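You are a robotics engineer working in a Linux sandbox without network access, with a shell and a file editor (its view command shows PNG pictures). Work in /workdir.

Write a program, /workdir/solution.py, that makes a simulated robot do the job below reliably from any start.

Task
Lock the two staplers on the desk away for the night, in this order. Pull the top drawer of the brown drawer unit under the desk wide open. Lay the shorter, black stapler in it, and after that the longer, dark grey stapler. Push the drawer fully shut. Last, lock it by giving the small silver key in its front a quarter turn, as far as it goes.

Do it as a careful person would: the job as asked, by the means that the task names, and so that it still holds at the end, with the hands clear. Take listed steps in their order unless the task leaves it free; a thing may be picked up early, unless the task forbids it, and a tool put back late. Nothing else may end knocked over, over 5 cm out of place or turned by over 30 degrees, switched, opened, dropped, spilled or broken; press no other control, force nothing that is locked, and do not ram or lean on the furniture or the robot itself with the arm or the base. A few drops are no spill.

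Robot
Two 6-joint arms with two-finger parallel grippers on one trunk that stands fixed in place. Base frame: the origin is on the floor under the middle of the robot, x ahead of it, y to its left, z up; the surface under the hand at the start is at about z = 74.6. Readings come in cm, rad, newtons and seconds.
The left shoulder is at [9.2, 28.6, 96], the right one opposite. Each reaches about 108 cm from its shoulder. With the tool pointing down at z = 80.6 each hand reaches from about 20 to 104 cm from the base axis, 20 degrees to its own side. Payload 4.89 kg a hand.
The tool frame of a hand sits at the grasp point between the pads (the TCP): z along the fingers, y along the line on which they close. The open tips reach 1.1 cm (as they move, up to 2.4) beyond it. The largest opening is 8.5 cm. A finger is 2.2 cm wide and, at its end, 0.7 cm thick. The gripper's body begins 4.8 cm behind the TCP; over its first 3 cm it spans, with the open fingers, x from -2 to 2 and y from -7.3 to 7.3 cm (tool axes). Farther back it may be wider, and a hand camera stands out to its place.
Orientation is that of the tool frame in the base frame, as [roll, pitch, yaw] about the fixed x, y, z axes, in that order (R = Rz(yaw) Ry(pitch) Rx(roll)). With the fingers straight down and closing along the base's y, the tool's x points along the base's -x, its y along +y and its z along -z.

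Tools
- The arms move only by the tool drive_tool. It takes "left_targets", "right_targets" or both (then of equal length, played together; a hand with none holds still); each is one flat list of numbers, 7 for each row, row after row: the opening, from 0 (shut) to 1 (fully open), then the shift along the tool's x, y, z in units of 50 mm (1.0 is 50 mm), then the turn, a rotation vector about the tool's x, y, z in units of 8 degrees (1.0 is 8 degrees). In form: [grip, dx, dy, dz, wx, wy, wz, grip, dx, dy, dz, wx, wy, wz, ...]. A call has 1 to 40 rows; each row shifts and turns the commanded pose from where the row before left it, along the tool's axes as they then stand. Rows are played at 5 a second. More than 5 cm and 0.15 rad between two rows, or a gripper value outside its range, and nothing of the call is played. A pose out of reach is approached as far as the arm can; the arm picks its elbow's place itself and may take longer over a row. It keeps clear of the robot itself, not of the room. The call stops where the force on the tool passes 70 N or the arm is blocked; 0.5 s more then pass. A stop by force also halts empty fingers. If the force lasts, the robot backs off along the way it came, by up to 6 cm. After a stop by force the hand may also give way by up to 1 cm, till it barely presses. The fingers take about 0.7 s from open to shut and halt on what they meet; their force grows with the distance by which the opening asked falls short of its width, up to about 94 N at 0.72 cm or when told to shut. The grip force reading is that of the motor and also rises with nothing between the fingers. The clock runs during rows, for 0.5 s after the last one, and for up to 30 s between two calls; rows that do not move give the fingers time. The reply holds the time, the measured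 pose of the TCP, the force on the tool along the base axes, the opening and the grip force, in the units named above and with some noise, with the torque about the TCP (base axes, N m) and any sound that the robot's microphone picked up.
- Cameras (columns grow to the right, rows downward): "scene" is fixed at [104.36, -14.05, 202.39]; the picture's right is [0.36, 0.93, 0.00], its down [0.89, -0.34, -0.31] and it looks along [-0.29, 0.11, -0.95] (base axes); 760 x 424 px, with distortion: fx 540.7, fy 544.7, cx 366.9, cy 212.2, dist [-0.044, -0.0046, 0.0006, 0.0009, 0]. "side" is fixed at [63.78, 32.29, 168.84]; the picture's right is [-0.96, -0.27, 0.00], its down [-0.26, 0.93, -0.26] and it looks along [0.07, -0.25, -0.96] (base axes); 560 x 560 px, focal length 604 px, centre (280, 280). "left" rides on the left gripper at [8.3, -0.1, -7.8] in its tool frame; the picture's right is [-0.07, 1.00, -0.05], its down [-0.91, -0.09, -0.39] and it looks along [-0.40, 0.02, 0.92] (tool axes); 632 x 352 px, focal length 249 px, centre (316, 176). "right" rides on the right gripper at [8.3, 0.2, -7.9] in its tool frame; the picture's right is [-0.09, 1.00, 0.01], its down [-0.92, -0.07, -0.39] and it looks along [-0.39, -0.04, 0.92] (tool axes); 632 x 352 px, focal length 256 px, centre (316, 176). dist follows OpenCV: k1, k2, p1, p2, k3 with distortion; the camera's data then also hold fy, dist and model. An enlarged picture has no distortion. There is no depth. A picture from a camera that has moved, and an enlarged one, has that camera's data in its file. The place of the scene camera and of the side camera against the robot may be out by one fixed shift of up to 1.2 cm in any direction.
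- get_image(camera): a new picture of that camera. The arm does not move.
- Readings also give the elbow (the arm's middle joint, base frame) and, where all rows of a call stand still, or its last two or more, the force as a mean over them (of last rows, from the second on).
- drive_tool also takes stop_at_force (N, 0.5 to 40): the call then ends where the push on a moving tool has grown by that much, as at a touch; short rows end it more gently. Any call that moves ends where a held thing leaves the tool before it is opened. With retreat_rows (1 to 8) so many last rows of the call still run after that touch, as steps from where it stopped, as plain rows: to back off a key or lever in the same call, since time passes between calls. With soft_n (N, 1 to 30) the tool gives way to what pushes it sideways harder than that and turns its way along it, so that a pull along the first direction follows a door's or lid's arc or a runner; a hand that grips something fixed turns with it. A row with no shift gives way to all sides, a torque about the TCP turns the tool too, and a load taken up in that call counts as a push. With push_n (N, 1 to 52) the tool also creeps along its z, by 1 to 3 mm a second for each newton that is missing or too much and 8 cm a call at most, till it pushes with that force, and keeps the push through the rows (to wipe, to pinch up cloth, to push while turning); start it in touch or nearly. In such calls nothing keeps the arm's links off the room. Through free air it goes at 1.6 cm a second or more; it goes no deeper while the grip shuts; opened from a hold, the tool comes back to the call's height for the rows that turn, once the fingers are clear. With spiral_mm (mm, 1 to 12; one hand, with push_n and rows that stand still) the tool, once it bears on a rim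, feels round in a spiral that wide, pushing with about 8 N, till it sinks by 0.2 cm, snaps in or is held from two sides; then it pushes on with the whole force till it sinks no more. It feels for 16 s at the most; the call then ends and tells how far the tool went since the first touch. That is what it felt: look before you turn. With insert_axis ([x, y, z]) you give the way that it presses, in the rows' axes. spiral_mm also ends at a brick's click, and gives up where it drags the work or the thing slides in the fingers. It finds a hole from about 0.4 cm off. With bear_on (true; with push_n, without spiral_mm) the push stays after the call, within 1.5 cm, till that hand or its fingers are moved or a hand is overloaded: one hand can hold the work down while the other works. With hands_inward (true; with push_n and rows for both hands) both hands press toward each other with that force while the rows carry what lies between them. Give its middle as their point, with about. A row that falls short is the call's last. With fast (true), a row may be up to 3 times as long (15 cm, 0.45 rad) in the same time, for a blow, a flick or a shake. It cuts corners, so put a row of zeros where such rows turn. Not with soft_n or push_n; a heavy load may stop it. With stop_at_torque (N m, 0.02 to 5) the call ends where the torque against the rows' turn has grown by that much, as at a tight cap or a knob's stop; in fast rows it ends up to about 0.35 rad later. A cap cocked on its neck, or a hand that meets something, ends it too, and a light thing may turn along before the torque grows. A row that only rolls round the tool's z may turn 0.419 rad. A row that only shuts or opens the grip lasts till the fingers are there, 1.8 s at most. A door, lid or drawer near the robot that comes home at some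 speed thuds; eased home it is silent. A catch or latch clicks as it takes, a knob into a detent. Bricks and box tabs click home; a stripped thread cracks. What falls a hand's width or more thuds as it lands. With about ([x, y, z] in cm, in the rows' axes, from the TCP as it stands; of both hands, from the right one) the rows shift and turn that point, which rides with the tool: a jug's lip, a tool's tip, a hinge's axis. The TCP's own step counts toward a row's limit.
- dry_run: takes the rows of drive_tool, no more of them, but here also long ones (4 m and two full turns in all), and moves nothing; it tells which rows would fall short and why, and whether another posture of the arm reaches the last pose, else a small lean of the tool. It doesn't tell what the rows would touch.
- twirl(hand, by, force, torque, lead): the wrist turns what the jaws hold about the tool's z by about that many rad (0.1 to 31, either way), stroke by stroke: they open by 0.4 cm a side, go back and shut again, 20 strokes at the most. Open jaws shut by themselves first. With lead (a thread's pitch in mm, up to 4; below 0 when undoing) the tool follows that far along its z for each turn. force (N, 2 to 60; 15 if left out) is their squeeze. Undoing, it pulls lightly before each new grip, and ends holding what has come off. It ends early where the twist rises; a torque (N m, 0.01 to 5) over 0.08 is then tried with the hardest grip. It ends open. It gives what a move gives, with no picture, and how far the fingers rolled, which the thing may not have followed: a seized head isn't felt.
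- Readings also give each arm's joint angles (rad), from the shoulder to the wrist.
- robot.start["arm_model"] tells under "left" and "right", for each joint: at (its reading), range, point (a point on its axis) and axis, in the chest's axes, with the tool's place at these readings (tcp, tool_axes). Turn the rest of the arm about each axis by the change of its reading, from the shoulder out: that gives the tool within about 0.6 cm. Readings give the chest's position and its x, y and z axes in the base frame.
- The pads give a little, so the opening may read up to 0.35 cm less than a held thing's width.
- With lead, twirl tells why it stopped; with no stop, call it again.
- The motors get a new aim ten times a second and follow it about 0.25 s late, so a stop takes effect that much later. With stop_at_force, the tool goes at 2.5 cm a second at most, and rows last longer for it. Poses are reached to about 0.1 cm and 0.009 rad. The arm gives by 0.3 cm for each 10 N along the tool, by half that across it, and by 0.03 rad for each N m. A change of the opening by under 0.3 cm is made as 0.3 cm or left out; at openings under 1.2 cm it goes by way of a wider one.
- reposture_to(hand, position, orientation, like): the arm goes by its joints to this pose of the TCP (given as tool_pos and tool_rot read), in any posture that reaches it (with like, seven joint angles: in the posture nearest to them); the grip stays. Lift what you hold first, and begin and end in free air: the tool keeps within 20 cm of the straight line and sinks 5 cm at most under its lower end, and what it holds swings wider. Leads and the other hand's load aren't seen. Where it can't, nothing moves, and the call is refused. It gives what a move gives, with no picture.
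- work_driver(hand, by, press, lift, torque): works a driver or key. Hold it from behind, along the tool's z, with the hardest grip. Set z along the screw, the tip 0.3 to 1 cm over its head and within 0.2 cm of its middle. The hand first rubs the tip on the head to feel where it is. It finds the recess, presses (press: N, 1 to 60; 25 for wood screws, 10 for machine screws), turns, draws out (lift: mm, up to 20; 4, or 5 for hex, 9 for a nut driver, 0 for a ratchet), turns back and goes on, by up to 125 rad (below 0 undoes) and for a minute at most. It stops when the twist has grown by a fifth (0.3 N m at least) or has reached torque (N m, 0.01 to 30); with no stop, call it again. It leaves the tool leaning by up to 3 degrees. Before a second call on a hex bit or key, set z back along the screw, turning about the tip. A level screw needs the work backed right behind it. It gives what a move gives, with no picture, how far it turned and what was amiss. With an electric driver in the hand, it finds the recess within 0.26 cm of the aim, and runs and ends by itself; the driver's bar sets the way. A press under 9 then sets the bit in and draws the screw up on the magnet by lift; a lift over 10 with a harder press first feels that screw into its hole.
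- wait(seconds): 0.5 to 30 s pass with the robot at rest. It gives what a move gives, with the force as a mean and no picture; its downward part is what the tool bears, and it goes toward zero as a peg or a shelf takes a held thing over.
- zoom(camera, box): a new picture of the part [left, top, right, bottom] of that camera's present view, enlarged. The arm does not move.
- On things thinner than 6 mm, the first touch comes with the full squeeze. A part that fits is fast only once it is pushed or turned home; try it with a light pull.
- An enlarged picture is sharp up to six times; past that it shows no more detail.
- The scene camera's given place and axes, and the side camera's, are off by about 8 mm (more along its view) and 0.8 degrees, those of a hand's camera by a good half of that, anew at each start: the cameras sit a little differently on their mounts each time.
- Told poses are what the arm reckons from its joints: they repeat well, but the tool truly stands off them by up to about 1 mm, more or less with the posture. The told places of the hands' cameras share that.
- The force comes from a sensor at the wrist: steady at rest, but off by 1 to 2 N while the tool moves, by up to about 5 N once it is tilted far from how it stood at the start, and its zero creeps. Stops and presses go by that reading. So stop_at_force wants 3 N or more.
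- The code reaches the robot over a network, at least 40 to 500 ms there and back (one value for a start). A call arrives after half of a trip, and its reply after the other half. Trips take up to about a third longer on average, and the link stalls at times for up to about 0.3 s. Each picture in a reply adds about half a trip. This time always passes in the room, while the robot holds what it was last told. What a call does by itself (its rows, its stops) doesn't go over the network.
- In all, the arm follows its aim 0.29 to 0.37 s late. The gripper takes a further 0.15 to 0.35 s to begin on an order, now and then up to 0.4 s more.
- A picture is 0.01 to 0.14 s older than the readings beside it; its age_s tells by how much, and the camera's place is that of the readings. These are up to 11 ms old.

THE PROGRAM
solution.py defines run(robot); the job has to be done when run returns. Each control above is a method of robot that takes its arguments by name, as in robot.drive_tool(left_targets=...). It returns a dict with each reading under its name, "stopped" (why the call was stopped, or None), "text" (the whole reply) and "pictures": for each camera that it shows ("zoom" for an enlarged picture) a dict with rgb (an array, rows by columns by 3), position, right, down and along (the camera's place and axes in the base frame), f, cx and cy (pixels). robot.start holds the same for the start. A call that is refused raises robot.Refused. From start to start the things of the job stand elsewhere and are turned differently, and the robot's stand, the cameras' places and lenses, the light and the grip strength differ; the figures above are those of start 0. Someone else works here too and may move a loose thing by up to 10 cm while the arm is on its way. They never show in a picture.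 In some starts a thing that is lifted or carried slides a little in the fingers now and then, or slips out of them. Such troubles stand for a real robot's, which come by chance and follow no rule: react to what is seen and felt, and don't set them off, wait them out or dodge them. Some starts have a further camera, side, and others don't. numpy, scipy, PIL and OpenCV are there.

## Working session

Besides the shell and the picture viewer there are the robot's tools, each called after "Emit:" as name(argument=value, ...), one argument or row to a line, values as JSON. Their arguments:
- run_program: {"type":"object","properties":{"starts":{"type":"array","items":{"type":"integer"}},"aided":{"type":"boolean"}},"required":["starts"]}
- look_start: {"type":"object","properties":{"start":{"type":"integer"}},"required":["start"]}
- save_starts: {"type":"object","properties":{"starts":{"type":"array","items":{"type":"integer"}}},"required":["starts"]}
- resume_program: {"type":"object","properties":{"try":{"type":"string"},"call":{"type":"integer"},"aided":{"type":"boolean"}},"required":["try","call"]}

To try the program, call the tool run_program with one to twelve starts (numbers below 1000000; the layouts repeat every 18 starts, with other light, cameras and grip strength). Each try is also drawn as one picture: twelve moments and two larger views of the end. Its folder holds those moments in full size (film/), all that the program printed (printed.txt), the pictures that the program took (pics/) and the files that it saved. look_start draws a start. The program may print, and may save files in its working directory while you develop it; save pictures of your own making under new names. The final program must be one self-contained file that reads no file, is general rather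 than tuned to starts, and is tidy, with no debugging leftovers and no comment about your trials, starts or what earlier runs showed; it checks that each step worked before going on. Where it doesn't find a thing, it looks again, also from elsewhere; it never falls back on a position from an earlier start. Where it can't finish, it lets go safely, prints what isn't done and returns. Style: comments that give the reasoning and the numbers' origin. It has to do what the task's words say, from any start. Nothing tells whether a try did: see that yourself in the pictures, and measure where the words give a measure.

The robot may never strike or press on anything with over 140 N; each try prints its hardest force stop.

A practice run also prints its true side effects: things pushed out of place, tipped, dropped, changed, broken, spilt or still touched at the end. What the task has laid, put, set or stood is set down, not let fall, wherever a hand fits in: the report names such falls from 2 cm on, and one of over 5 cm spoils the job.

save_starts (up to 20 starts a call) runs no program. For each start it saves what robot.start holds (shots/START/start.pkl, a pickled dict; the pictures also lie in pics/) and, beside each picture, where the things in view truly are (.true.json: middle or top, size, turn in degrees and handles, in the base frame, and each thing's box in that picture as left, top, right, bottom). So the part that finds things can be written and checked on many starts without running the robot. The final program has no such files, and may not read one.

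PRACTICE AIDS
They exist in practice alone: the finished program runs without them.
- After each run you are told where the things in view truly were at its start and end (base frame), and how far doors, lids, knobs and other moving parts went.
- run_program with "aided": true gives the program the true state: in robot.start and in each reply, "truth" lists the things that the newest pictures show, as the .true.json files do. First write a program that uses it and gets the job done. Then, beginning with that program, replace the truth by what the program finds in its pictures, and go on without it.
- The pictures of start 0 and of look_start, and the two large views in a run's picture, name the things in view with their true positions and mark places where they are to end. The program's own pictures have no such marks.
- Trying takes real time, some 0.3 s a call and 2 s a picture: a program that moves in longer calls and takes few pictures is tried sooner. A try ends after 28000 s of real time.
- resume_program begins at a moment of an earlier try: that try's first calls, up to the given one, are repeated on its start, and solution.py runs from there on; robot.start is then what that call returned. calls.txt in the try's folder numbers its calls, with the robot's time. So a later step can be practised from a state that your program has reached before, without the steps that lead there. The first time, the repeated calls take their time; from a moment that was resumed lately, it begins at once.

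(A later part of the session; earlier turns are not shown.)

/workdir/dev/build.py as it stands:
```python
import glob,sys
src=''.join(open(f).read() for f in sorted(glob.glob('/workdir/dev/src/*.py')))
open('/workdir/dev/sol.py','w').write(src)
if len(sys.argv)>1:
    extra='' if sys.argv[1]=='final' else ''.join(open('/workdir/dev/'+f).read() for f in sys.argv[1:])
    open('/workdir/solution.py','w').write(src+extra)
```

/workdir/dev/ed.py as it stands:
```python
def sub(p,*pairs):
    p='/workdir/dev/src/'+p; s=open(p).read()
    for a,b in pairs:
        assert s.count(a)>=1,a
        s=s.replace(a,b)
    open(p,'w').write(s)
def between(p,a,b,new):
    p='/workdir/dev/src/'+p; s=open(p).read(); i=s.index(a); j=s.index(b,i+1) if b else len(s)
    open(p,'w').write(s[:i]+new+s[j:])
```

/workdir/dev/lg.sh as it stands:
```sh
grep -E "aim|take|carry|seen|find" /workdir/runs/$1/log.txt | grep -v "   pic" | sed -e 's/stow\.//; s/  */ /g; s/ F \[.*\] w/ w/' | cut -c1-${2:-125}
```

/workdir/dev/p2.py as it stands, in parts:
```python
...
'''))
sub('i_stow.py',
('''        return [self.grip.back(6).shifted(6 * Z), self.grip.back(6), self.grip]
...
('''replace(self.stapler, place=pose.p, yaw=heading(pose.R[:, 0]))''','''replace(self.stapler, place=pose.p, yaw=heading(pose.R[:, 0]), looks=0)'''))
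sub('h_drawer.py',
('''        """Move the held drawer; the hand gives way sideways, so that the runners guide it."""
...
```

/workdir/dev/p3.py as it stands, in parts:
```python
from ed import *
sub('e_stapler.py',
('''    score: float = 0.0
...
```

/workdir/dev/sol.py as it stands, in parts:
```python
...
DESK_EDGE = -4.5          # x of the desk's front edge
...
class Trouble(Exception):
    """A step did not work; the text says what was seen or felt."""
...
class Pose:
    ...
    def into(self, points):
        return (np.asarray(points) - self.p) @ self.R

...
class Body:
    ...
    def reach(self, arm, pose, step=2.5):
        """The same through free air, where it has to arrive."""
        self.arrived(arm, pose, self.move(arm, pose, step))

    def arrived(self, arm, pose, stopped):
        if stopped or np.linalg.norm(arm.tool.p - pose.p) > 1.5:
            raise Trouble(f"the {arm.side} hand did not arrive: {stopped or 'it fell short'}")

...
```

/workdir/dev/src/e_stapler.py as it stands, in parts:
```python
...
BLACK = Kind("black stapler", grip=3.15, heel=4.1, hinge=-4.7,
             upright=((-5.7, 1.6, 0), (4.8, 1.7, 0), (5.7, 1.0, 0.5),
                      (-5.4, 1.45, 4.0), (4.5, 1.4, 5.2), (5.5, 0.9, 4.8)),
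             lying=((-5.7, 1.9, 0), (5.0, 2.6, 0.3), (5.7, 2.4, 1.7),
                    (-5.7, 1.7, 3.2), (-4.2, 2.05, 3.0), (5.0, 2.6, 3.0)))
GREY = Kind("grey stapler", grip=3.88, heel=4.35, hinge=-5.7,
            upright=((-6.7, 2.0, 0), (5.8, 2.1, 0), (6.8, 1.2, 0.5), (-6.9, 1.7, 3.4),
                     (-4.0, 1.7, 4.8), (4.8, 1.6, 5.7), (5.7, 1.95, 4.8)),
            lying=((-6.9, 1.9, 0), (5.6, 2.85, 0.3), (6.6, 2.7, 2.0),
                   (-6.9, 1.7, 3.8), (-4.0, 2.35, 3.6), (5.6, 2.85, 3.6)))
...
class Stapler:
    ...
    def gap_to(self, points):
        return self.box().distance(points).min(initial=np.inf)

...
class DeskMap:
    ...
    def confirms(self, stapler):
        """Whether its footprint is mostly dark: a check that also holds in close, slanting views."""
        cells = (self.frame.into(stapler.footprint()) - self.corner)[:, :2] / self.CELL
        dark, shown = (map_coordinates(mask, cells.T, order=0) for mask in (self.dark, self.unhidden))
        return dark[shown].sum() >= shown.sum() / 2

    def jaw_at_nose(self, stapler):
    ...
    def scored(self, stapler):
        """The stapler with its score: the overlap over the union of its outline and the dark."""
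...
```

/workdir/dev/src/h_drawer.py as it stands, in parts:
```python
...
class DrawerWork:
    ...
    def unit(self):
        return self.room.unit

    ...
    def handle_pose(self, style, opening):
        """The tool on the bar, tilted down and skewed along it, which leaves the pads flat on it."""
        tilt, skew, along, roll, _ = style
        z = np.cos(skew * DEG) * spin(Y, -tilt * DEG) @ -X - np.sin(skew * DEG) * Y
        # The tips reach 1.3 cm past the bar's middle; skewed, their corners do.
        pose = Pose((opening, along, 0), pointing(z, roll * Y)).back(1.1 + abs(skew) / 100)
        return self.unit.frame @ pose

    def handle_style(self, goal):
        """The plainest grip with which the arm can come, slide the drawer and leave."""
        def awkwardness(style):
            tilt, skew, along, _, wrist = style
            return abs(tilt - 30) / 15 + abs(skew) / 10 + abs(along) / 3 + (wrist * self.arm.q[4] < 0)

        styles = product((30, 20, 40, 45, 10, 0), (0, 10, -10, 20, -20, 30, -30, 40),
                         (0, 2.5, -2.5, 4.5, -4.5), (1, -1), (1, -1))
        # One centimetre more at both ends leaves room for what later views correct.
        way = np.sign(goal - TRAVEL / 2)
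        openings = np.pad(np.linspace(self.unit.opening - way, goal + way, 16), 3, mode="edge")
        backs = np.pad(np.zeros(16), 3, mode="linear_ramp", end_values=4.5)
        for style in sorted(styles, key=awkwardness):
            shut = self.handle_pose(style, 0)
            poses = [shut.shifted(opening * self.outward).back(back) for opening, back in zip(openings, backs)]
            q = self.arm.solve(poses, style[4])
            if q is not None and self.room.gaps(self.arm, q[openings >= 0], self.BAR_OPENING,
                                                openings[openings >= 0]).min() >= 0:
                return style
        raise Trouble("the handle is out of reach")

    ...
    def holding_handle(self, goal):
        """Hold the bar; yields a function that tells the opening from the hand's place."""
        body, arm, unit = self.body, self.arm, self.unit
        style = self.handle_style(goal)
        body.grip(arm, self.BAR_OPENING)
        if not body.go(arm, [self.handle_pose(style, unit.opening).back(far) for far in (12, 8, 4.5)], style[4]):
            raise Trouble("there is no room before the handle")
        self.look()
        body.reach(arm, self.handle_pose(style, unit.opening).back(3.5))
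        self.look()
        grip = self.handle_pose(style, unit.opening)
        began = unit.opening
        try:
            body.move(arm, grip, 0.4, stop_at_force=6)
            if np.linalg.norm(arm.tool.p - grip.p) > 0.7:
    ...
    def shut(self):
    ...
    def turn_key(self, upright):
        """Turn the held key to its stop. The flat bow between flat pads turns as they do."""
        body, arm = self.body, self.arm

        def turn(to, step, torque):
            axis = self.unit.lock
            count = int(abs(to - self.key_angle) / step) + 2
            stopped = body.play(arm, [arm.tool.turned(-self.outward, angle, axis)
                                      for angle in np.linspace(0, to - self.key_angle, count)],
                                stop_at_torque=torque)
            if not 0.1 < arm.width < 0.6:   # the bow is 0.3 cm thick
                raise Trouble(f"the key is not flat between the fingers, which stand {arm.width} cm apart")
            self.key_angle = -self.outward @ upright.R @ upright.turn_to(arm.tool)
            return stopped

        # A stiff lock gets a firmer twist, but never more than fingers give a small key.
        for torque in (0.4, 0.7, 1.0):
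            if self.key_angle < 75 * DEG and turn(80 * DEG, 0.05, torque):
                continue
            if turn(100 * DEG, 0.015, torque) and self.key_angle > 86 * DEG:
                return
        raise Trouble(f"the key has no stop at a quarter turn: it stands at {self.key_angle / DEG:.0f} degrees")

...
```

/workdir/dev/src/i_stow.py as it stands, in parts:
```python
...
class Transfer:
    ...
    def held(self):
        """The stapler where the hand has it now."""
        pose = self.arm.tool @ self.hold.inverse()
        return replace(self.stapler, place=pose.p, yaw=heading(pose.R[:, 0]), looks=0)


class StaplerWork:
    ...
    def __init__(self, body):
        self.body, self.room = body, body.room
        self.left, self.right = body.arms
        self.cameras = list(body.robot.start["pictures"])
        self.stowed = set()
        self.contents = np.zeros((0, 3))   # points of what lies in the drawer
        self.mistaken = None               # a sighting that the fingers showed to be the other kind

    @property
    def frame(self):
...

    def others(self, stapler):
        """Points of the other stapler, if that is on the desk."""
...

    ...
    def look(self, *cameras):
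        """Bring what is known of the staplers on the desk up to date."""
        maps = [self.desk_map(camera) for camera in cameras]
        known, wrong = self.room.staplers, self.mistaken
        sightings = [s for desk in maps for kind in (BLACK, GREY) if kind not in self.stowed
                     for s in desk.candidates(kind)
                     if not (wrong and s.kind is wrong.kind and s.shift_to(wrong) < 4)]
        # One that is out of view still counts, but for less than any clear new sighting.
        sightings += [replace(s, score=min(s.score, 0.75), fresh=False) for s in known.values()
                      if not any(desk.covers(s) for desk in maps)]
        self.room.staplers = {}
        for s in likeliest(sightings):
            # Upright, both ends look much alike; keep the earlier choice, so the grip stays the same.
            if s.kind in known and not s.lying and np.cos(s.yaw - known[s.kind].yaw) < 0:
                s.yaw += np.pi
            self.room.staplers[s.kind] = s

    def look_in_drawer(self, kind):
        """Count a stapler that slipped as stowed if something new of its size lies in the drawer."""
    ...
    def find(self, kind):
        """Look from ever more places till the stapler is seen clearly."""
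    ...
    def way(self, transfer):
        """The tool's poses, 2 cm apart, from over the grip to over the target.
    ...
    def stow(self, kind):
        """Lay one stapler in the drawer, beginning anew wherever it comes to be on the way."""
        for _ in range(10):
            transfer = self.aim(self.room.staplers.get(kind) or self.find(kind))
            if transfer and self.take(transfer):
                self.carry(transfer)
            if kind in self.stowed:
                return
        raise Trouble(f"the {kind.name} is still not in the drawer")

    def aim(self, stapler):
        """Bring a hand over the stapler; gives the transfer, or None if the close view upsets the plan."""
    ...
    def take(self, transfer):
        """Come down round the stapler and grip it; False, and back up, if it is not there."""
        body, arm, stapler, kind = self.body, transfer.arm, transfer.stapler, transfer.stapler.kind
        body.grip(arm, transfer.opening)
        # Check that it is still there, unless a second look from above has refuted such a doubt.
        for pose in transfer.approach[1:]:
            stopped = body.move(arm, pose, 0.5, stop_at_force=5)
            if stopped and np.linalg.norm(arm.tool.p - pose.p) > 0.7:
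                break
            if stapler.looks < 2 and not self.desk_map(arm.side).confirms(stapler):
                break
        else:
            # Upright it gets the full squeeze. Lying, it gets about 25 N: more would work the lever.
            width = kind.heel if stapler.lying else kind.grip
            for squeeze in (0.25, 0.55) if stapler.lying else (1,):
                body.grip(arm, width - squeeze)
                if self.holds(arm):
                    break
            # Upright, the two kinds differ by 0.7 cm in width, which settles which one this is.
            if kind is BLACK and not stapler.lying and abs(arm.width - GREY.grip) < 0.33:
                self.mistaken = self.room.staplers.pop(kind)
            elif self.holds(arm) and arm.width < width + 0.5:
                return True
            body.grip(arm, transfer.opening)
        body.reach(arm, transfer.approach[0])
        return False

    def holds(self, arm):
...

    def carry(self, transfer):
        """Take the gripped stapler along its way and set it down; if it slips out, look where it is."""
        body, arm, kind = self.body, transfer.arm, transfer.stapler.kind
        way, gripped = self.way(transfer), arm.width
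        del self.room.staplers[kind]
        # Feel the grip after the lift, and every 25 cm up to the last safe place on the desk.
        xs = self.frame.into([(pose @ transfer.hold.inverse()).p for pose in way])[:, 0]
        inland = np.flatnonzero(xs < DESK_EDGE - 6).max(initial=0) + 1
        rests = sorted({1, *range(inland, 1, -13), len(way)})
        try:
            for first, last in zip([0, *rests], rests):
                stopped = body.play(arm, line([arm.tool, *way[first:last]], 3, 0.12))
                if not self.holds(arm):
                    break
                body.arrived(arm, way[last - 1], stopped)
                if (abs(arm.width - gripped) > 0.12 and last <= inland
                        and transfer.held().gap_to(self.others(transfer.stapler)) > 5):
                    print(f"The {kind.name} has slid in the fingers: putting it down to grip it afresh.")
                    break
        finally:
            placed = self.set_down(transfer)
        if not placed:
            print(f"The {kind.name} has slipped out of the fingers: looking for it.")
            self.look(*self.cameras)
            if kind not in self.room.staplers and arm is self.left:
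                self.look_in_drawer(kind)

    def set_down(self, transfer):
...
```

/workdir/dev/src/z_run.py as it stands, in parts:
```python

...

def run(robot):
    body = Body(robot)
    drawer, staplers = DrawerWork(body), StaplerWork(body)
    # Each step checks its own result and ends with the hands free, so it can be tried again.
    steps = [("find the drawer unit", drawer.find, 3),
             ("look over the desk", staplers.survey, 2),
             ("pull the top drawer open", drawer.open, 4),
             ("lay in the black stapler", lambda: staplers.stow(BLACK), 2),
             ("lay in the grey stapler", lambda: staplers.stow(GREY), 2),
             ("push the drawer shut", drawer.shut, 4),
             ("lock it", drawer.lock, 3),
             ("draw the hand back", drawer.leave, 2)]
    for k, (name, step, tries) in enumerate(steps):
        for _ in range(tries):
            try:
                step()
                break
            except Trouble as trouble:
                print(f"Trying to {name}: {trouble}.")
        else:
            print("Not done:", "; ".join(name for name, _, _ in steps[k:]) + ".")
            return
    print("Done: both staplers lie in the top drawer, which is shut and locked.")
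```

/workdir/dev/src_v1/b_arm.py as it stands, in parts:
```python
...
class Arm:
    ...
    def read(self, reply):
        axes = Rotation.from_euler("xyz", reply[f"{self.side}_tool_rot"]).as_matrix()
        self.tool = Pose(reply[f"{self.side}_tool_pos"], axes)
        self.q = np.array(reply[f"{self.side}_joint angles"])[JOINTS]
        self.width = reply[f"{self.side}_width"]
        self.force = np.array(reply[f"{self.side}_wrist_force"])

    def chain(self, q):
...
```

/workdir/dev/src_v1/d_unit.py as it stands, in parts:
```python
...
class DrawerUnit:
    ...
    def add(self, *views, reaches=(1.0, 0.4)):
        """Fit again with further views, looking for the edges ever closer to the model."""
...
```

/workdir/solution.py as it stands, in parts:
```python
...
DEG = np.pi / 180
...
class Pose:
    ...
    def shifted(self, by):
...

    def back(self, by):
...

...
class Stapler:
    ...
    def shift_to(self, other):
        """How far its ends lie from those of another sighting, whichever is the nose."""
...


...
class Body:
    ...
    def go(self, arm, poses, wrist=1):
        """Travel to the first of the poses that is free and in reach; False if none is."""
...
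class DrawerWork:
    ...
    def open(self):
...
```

```bash
cd /workdir/dev; cat > p4.py <<'E'
from ed import *
sub('e_stapler.py',
('''        return dark[shown].sum() >= shown.sum() / 2
''','''        return dark[shown].sum() >= 0.72 * shown.sum()   # highlights take up to a fifth
'''))
sub('i_stow.py',
('''        self.stowed = set()
''','''        self.lifted, self.stowed = set(), set()
'''),
('''        for _ in range(10):
            transfer = self.aim(self.room.staplers.get(kind) or self.find(kind))
            if transfer and self.take(transfer):
                self.carry(transfer)
            if kind in self.stowed:
                return
        raise Trouble(f"the {kind.name} is still not in the drawer")
''','''        for _ in range(12):
            if kind in self.lifted - self.stowed and kind not in self.room.staplers:
                self.look_in_drawer(kind)
            if kind in self.stowed:
                break
            transfer = self.aim(self.room.staplers.get(kind) or self.find(kind))
            if transfer and self.take(transfer):
                self.carry(transfer)
        if kind not in self.stowed:
            raise Trouble(f"the {kind.name} is still not in the drawer")
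'''),
('''        del self.room.staplers[kind]
''','''        del self.room.staplers[kind]
        self.lifted.add(kind)
'''),
('''                body.arrived(arm, way[last - 1], stopped)
                if (abs(arm.width - gripped) > 0.12 and last <= inland
                        and transfer.held().gap_to(self.others(transfer.stapler)) > 5):
                    print(f"The {kind.name} has slid in the fingers: putting it down to grip it afresh.")
                    break
''','''                held = transfer.held()
                if abs(arm.width - gripped) < 0.12:
                    body.arrived(arm, way[last - 1], stopped)
                elif self.frame.into(held.place)[0] < DESK_EDGE - 2 and held.gap_to(self.others(held)) > 5:
                    print(f"The {kind.name} has slid in the fingers: putting it down to grip it afresh.")
                    break
                elif stopped:   # it has slid where it cannot stand
                    body.reach(arm, way[last - 1])
'''),
('''            if kind not in self.room.staplers and arm is self.left:
                self.look_in_drawer(kind)
''',''))
sub('z_run.py',('stow(BLACK), 2)','stow(BLACK), 3)'),('stow(GREY), 2)','stow(GREY), 3)'))
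E
python3 p4.py; python3 build.py; cat src/d_unit.py; for r in 90 92 94 100; do sh lg.sh 011_start$r 110 | grep -B2 -A5 "held thing"; echo; done
```

```text
# ---------------------------------------------------------------- the drawer unit

def handle_boxes(out, z):
    """The bar and the two legs of a handle."""
    legs = [Box((out + FRONT_X, y - BAR_HALF, z - BAR_HALF), (out - BAR_HALF, y + BAR_HALF, z + BAR_HALF))
            for y in (BAR_HALF - HANDLE_HALF, HANDLE_HALF - BAR_HALF)]
    return [Box((out - BAR_HALF, -HANDLE_HALF, z - BAR_HALF),
                (out + BAR_HALF, HANDLE_HALF, z + BAR_HALF)), *legs]


class DrawerUnit:
    """Where the unit stands, fitted to all the left hand's views of it.

    The model's outlines (fronts, handles, lock plate) are drawn to the steps
    between brown and not brown in the pictures. The hand is turned differently
    from view to view, so the same fit also gives the camera's error on its
    mount, which is too large for the key if left in.
    """

    def __init__(self, origin, yaw):
        self.origin, self.yaw = np.array(origin, float), yaw
        self.size = 1.0                  # against the measures above
        self.lock_shift = np.zeros(3)
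        self.mount = np.zeros(6)
        self.openings = [0.0]            # how far the top drawer stood out, rest after rest
        self.views = []                  # (view, warmth, index of its opening)

    @property
    def frame(self):
        return Pose(self.origin, spin(Z, self.yaw))

    @property
    def opening(self):
        return self.openings[-1]

    @property
    def lock(self):
        return self.frame.out(self.size * LOCK + self.lock_shift + self.opening * X)

    def search(self, view):
        """Slide a coarse pattern of the front along the desk's edge; True if it is there."""
        heights = -HANDLE_PITCH * np.arange(3)
        groups = [[(FRONT_X, y, z) for y in (-18, -15, -12, 12, 15, 18) for z in range(-44, 0, 6)]
                  + [(FRONT_X, y, z + 2) for y in (-4, 0, 4) for z in heights],
                  [(0, y, z) for y in np.linspace(-7.5, 7.5, 7) for z in heights],
                  [(FRONT_X, y, z) for y in (-23, 23) for z in range(-44, 0, 6)]]
        frame, warmth = self.frame, view.warmth(1.2)
        shifts = np.mgrid[-5:5.1:0.5, -60:101:1.5, -1.5:1.6:1.0].reshape(3, -1).T
        origins = frame.out(shifts)
        best, found = 0.12, None   # under half of the step from brown to metal or floor
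        for yaw in self.yaw + np.array([-2, 0, 2]) * DEG:
            means = []
            for group in groups:
                pixels = view.pixels(origins[:, None] + np.array(group) @ spin(Z, yaw).T)
                inside = ((pixels > 0) & (pixels < warmth.shape[::-1])).all(-1)
                mean = (sample(warmth, pixels) * inside).sum(1) / np.maximum(inside.sum(1), 1)
                means.append(np.where(inside.mean(1) > 0.6, mean, np.nan))
            handles, sides = np.nan_to_num(means[0] - np.array(means[1:]))
            score = np.sqrt(np.maximum(handles, 0) * np.maximum(sides, 0))
            if score.max() > best:
                best, found = score.max(), (origins[score.argmax()], yaw)
        if found:
            self.origin, self.yaw = found
        return found is not None

    def edges(self, view, opening):
        """Model edges that a view should show.

        Gives rows of (point, way along, way to the brown side) for the shut unit,
        and for each what it belongs to: 0 carcass, 1 top drawer, 2 its lock.
        """
        eye = self.frame.into(view.camera.p)
        back = FRONT_X - FRONT_THICK
        lower = Box((back, FRONT_LEFT, FRONT_FOOT), (FRONT_X, FRONT_RIGHT, FRONT_JOINT))
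        top = Box((back + opening, FRONT_LEFT, FRONT_JOINT), (FRONT_X + opening, FRONT_RIGHT, FRONT_TOP))
        slab = Box((-40, FRONT_LEFT, FRONT_TOP), (FRONT_X, FRONT_RIGHT, UNIT_TOP))
        handles = [handle_boxes(opening * (k == 0), -k * HANDLE_PITCH) for k in range(3)]
        lock = LOCK + opening * X
        # The key's bow mirrors the brown front, so nothing behind it can be used.
        key = Box(lock + (1.0, -0.3, -1.3), lock + (BOW_OUT + 1.2, 0.3, 1.3))
        tray = Box((back, FRONT_LEFT, FRONT_JOINT), (back + opening, FRONT_RIGHT, FRONT_TOP))
        metal = [key, *sum(handles, [])]

        def meets(boxes, points):
            return np.any([box.on_ray(eye, points) for box in boxes], axis=0)

        rows, parts = [], []

        def keep(edges, part, front, against_room=False):
            brown, other = edges[:, 0] + 0.3 * edges[:, 2], edges[:, 0] - 0.3 * edges[:, 2]
            good = meets([front], brown) & ~meets(metal, brown) & ~meets([key], other)
            if against_room:
                good &= ~meets([lower, top, slab], other)
            if part == 0:
                good &= ~meets([top, tray], edges[:, 0])
            rows.append(edges[good] - (part > 0) * opening * np.outer(X, X))
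            parts.append(np.full(good.sum(), part))

        inward = np.array([1, 1, -1])[:, None]
        keep(lower.outline(eye, 2.5) * inward, 0, lower, against_room=True)
        keep(top.outline(eye, 1.5) * inward, 1, top, against_room=True)
        for k, boxes in enumerate(handles):
            for box in boxes:
                keep(box.outline(eye, 0.8), int(k == 0), lower if k else top)
        spokes = np.array([spin(X, angle)[:, 1] for angle in np.arange(0, 360, 12) * DEG])
        keep(np.stack([lock + LOCK_RADIUS * spokes, np.cross(X, spokes), spokes], 1), 2, top)
        return np.vstack(rows), np.hstack(parts)

    def place(self, points, parts, opening):
        """Model points in the base frame."""
        return self.frame.out(self.size * points + np.outer(parts > 0, opening * X)
                              + np.outer(parts == 2, self.lock_shift))

    def match(self, view, warmth, opening, reach):
        """Look up to reach (cm) to both sides of each model edge for its step in the picture."""
        edges, parts = self.edges(view, opening)
        points = self.place(edges[:, 0], parts, opening)
        seen = view.shows(points)
        edges, parts, points = edges[seen], parts[seen], points[seen]
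        pixels = view.pixels(points)
        along, brown = (view.pixels(points + 0.1 * edges[:, k] @ self.frame.R.T) - pixels for k in (1, 2))
        normals = normed(along[:, ::-1] * (1, -1))
        normals *= np.sign((normals * brown).sum(1))[:, None]
        per_cm = view.focal[0] / view.camera.into(points)[:, 2]
        offsets = np.outer(np.maximum(reach * per_cm, 2.5), np.linspace(-1, 1, 61))
        probes = pixels[:, None] + offsets[..., None] * normals[:, None]
        span = np.maximum(1.5, 0.06 * per_cm)[:, None, None] * normals[:, None]
        steps = sample(warmth, probes + span) - sample(warmth, probes - span)
        peak = steps.argmax(1)
        index = np.arange(len(peak))
        good = (steps[index, peak] > 0.07) & (peak % 60 > 0)   # the pictures' grain gives less
        return dict(points=edges[good, 0], parts=parts[good], pixels=probes[index, peak][good],
                    normals=normals[good], per_cm=per_cm[good], sought=parts)

    def misses(self, view, opening, match):
        """How far the model edges lie from their steps, in units of the expected scatter."""
        pixels = view.pixels(self.place(match["points"], match["parts"], opening))
        scatter = np.hypot(0.5, 0.05 * match["per_cm"])   # half a pixel and half a millimetre
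        return ((pixels - match["pixels"]) * match["normals"]).sum(1) / scatter

    def agreement(self, part):
        """The share of a part's edges that the newest view shows where the model has them."""
        view, warmth, _ = self.views[-1]
        match = self.match(view, warmth, self.opening, 0.4)
        near = np.abs(self.misses(view, self.opening, match)) < 2.5
        return (near & (match["parts"] == part)).sum() / max((match["sought"] == part).sum(), 12)

    def seek_opening(self, view):
        """Take the opening at which the view shows most of the top drawer's edges."""
        view.correct(self.mount)
        warmth = view.warmth(1.0)
        self.openings[-1] = max(np.arange(0, TRAVEL + 2, 0.5), key=lambda opening: (
            self.match(view, warmth, opening, 0.4)["parts"] > 0).sum())

    def add(self, *views, reaches=(1.0, 0.4)):
        """Fit again with further views, looking for the edges ever closer to the model."""
        self.views += [(view, view.warmth(1.0), len(self.openings) - 1) for view in views]

        def assume(v):
            self.origin, self.yaw, self.size = v[:3], v[3], 1 + v[4]
            self.lock_shift, self.mount, self.openings = v[5:8], v[8:14], list(v[14:])
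            for view, _, _ in self.views:
                view.correct(self.mount)

        values = np.hstack([self.origin, self.yaw, self.size - 1, self.lock_shift, self.mount, self.openings])
        # What is known beforehand, as a value and its spread. The mount's spread is the
        # robot description's; the place and the openings are left nearly free.
        known = np.hstack([values[:4], np.zeros(10), self.openings])
        spread = np.hstack([5, 5, 2, 0.1, 0.003, 0.03, 0.2, 0.2, [0.15] * 3, [0.15 * DEG] * 3,
                            [1] * len(self.openings)])

        def residuals(v, matches):
            assume(v)
            return np.hstack([self.misses(view, self.openings[k], match)
                              for (view, _, k), match in zip(self.views, matches)])

        def softened(v, matches):
            # Edges matched to the wrong step must count for little; what is known counts in full.
            misses = residuals(v, matches)
            return np.hstack([np.sign(misses) * np.sqrt(2 * np.log1p(misses**2 / 2)), (v - known) / spread])

        for reach in reaches:
            assume(values)
            matches = [self.match(view, warmth, self.openings[k], reach) for view, warmth, k in self.views]
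            values = least_squares(softened, values, x_scale=spread, args=(matches,), max_nfev=30).x
        assume(values)

82.2 carry l 13 p [-10.58 9.06 26.38] w 3.19 
86.3 carry l 16 p [15.06 -4.96 26.24] w 3.19 
88.5 carry.set_down.move l 13 p [15. -5.04 13.78] w 2.17 stopped in row 7 (left hand): the held thing left the
90.0 carry.set_down.grip l 1 p [15.03 -5.02 13.76] w 5.67 
92.5 carry.set_down.reach.move l 8 p [15.05 -4.99 31.34] w 5.67 
 seen grey 0.93 [-13.83 69.85] -48;
97.3 carry.look_in_drawer.grip l 1 p [15.03 -5. 31.33] w 8.53 
99.6 carry.look_in_drawer.park.overhead.go.travel l 7 p [21.09 0.06 45.25] w 8.53 

118.2 carry l 13 p [-10.77 9.08 26.03] w 3.92 
121.9 carry l 15 p [14.97 4.8 26.15] w 3.92 
125.3 carry.set_down.move l 13 p [14.78 4.72 1.03] w 2.88 stopped in row 13 (left hand): the held thing left t
126.6 carry.set_down.grip l 1 p [14.78 4.73 1.02] w 6.41 
130.0 carry.set_down.reach.move l 13 p [14.76 4.66 31.32] w 6.41 
 seen
132.5 carry.look_in_drawer.grip l 1 p [14.75 4.66 31.3 ] w 8.48 
134.6 carry.look_in_drawer.park.overhead.go.travel l 7 p [21.02 0.02 45.35] w 8.48 

75.2 carry l 2 p [-27.18 47. 28.28] w 3.17 
78.0 carry l 9 p [-22.73 31.27 26.08] w 3.17 
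80.0 carry l 13 p [-17.5 20.64 26.1 ] w 2.16 stopped in row 7 (left hand): the held thing left the tool; the c
81.6 carry.set_down.grip l 1 p [-17.49 20.65 26.12] w 5.65 
83.2 carry.set_down.reach.move l 3 p [-17.47 20.64 31.27] w 5.65 
 seen black 0.89 [-18.04 59.23] 128;
88.5 aim.grip l 1 p [-17.49 20.64 31.26] w 8.53 
91.5 aim.go.travel l 10 p [-18.03 59.18 35.19] w 8.53 

140.0 carry l 13 p [-10.62 9.04 26.34] w 3.92 
144.0 carry l 15 p [14.85 4.88 26.37] w 3.92 
146.6 carry.set_down.move l 13 p [14.78 4.86 9.39] w 2.92 stopped in row 9 (left hand): the held thing left th
148.3 carry.set_down.grip l 1 p [14.77 4.85 9.43] w 6.43 
151.0 carry.set_down.reach.move l 9 p [14.79 4.89 31.25] w 6.43 
 seen
155.2 carry.look_in_drawer.grip l 1 p [14.79 4.89 31.21] w 8.52 
157.5 carry.look_in_drawer.park.overhead.go.travel l 7 p [21.05 0. 45.32] w 8.52 
```

```bash
cd /workdir/dev; sh lg.sh 011_start94 110 | head -48; grep -n "pic" ../runs/011_start94/log.txt | sed -n 14,26p
```

```text
 seen black 0.88 [-28.32 47.16] -5; grey 0.89 [-17.24 60.26] 125;
48.3 aim.plan.park.overhead.go.travel r 1 p [ -0.14 129.27 45.38] w 8.53 
50.2 aim.grip l 1 p [39.87 0.01 2.56] w 8.53 
54.0 aim.go.travel l 13 p [ 32.62 -11.71 27.47] w 8.53 
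60.2 aim.go.travel l 26 p [-28.17 46.74 35.38] w 8.53 
 seen black 0.88 [-28.94 47.03] -6; grey 0.88 [-19.3 60.83] 126;
 seen black 0.96 [-27.22 46.99] -3; grey 0.75 [-19.3 60.83] 126 old;
66.8 take.move l 13 p [-27.27 46.99 29.19] w 8.53 
71.0 take.move l 13 p [-27.26 46.97 23.11] w 8.53 
73.8 take.grip l 1 p [-27.24 47. 23.06] w 3.2 
75.2 carry l 2 p [-27.18 47. 28.28] w 3.17 
78.0 carry l 9 p [-22.73 31.27 26.08] w 3.17 
80.0 carry l 13 p [-17.5 20.64 26.1 ] w 2.16 stopped in row 7 (left hand): the held thing left the tool; the c
81.6 carry.set_down.grip l 1 p [-17.49 20.65 26.12] w 5.65 
83.2 carry.set_down.reach.move l 3 p [-17.47 20.64 31.27] w 5.65 
 seen black 0.89 [-18.04 59.23] 128;
88.5 aim.grip l 1 p [-17.49 20.64 31.26] w 8.53 
91.5 aim.go.travel l 10 p [-18.03 59.18 35.19] w 8.53 
 seen black SIDE 0.96 [-22.44 24.92] 6; grey 0.89 [-19.19 60.8 ] 127;
 seen grey 0.92 [-17.76 61.18] 124;
 seen black SIDE 0.95 [-22.52 24.96] 6; grey 0.92 [-17.76 61.18] 124;
101.9 aim.go.travel l 10 p [-24.44 24.84 34.2 ] w 8.53 
 seen black SIDE 0.97 [-22.37 24.91] 6; grey 0.82 [-18.81 60.16] 128;
 seen black SIDE 0.91 [-20.61 24.99] 5; grey 0.75 [-18.81 60.16] 128 old;
108.9 take.move l 12 p [-25.18 24.5 28.44] w 8.53 
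113.0 take.move l 13 p [-25.34 24.61 22.45] w 8.53 
115.7 take.grip l 1 p [-25.34 24.62 22.48] w 4.25 
116.8 carry l 1 p [-25.26 24.63 25.42] w 4.25 
120.2 carry l 12 p [-15.39 9.03 25.44] w 4.25 
124.5 carry l 16 p [10.08 -5.01 25.31] w 4.25 
128.1 carry.set_down.move l 13 p [10.03 -5.09 0.4 ] w 4.25 
135.4 carry.set_down.move l 36 p [10. -5.1 -5.51] w 4.25 stopped in row 32 (left hand): the force on the tool 
136.9 carry.set_down.grip l 1 p [10. -5.1 -5.51] w 5.65 
140.9 carry.set_down.reach.move l 15 p [10.2 -5.05 31.28] w 5.65 
142.8 aim.grip l 1 p [10.2 -5.06 31.26] w 8.53 
147.8 aim.go.travel l 20 p [-18.64 60.21 35.16] w 8.53 
 seen grey 0.91 [-17.53 60.88] 124;
152.1 take.move l 13 p [-17.57 60.89 29.09] w 8.53 
156.0 take.move l 12 p [-17.53 60.85 23.11] w 8.53 
158.5 take.grip l 1 p [-17.54 60.84 23.15] w 3.92 
159.7 carry l 1 p [-17.53 60.85 26.05] w 3.92 
162.2 carry l 8 p [-18.77 56.36 26.13] w 3.92 
165.8 carry l 13 p [-15.94 33.53 26.13] w 3.92 
169.3 carry l 13 p [-10.7 9.1 26.19] w 3.92 
173.3 carry l 15 p [14.73 5.06 26.07] w 3.92 
176.9 carry.set_down.move l 13 p [14.72 4.89 1.1 ] w 3.92 
184.2 carry.set_down.move l 37 p [14.78 4.87 -4.55] w 3.92 stopped in row 32 (left hand): the force on the too
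186.0 carry.set_down.grip l 1 p [14.76 4.86 -4.53] w 6.44 
36:   pic 13 stow.aim._look2.look.desk_map scene
37:   pic 14 stow.aim._look2.look.desk_map side
39:   pic 15 stow.aim._look2.look.desk_map left
42:   pic 16 stow.take.desk_map left
44:   pic 17 stow.take.desk_map left
51:   pic 18 stow.carry._look2.look.desk_map scene
52:   pic 19 stow.carry._look2.look.desk_map right
53:   pic 20 stow.carry._look2.look.desk_map left
54:   pic 21 stow.carry._look2.look.desk_map side
58:   pic 22 stow.aim._look2.look.desk_map scene
59:   pic 23 stow.aim._look2.look.desk_map side
61:   pic 24 stow.aim._look2.look.desk_map left
63:   pic 25 stow.find._look2.look.desk_map scene
```

```bash
cd /workdir/dev; cat > p5.py <<'E'
from ed import *
sub('i_stow.py',
('''        self.mistaken = None               # a sighting that the fingers showed to be the other kind
''','''        self.surely_grey = None            # a sighting that the fingers have shown not to be the black one
'''),
('''known, wrong = self.room.staplers, self.mistaken''','''known, grey = self.room.staplers, self.surely_grey'''),
('''if not (wrong and s.kind is wrong.kind and s.shift_to(wrong) < 4)]''','''if not (kind is BLACK and grey and s.shift_to(grey) < 5)]'''),
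('''                self.mistaken = self.room.staplers.pop(kind)
            elif self.holds(arm) and arm.width < width + 0.5:
''','''                self.surely_grey = self.room.staplers.pop(BLACK)
            elif self.holds(arm) and arm.width < width + 0.5:
                self.surely_grey = self.room.staplers.get(GREY)
'''))
sub('b_arm.py',('''        self.force = np.array(reply[f"{self.side}_wrist_force"])
''',''))
E
grep -n "\.force" src/*.py; python3 p5.py; python3 build.py; python3 build.py final; cd ..; python3 -m pyflakes solution.py 2>&1 | head; awk '{ if (length($0)>110) print FILENAME": "FNR": "length($0) }' solution.py; wc solution.py; python3 - <<'E'
import re,ast,collections
s=open('/workdir/solution.py').read(); t=ast.parse(s)
names=set()
for n in ast.walk(t):
    if isinstance(n,(ast.FunctionDef,ast.ClassDef)): names.add(n.name)
    if isinstance(n,ast.Name) and isinstance(n.ctx,ast.Store): names.add(n.id)
    if isinstance(n,ast.Attribute) and isinstance(n.ctx,ast.Store): names.add(n.attr)
    if isinstance(n,ast.arg): names.add(n.arg)
c=collections.Counter(re.findall(r'\w+',s)); print([n for n in names if c[n]<2])
E
grep -n -iE "trial|start [0-9]|earlier run|debug|TODO|truth" solution.py
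```

```text
src/b_arm.py:46:        self.force = np.array(reply[f"{self.side}_wrist_force"])
python3.13: No module named pyflakes
solution.py: 1093: 111
solution.py: 1106: 113
solution.py: 1234: 112
 1625 10061 81547 solution.py
['__matmul__', 'run']
741:                trial = max((self.scored(replace(best, place=best.place + axes @ (dx, dy, 0),
744:                if trial.score <= best.score:
746:                best = trial
```

```bash
cd /workdir/dev; cat > p6.py <<'E'
from ed import *
sub('e_stapler.py',
('''                trial = max((self.scored(replace(best, place=best.place + axes @ (dx, dy, 0),
                                                 yaw=best.yaw + turn / 5))
                             for dx, dy, turn in step * np.vstack([np.eye(3), -np.eye(3)])), key=score)
                if trial.score <= best.score:
                    break
                best = trial
''','''                nearby = [replace(best, place=best.place + axes @ (dx, dy, 0), yaw=best.yaw + turn / 5)
                          for dx, dy, turn in step * np.vstack([np.eye(3), -np.eye(3)])]
                rival = max(map(self.scored, nearby), key=score)
                if rival.score <= best.score:
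                    break
                best = rival
'''))
sub('h_drawer.py',
('''            poses = [shut.shifted(opening * self.outward).back(back) for opening, back in zip(openings, backs)]
''','''            poses = [shut.shifted(out * self.outward).back(back) for out, back in zip(openings, backs)]
'''),
('''        if not body.go(arm, [self.handle_pose(style, unit.opening).back(far) for far in (12, 8, 4.5)], style[4]):
''','''        before = [self.handle_pose(style, unit.opening).back(far) for far in (12, 8, 4.5)]
        if not body.go(arm, before, style[4]):
'''),
('''f"the key has no stop at a quarter turn: it stands at {self.key_angle / DEG:.0f} degrees"''','''f"no stop is felt at a quarter turn: the key is at {self.key_angle / DEG:.0f} degrees"'''))
E
python3 p6.py; python3 build.py; python3 build.py final; awk '{ if (length($0)>110) print FILENAME": "FNR": "length($0) }' ../solution.py; python3 t_stap.py 0 5 | cut -c1-100; timeout 300 python3 t_plan.py 7 12 | cut -c1-200
```

```text
0 ALL b 0.93 (0.2,0.4,0) g 0.90 (0.0,-0.2,1) || sc: b 0.93 (-1.7,-1.6,-0) g 0.67 (-0.7,2.2,176) | si
5 ALL b 0.93 (1.1,0.5,1) g 0.95 (0.5,-0.5,1) || sc: b 0.93 (1.1,0.5,1) g 0.95 (0.5,-0.5,1) | si: g 0
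7 (40, 0, 0, 1, 1) 0.0s b:l l30 o8.5 sh-2 v[12, 3] ->[12 -5] -180 0.1s [route 3 0.0s] g:l l30 o8.5 sh-2 v[64, 12, 3] ->[12  5] -180 0.1s (40, 0, 0, 1, 1) 0.0s key(20, 1, -1) [route 5 0.1s] [route 3 0.
12 (30, 0, 0, 1, 1) 0.0s [route 3 0.0s] b:r l30 o8.5 sh2 v[] ->[-19  50] -1 0.1s b:l l20 o8.5 sh0 v[45, 12, 3] ->[15 -5] 0 0.1s g:l l30 o8.5 sh0 v[77, 12, 3] ->[12  5] 0 0.1s (30, 0, 0, 1, 1) 0.0s [ro
```

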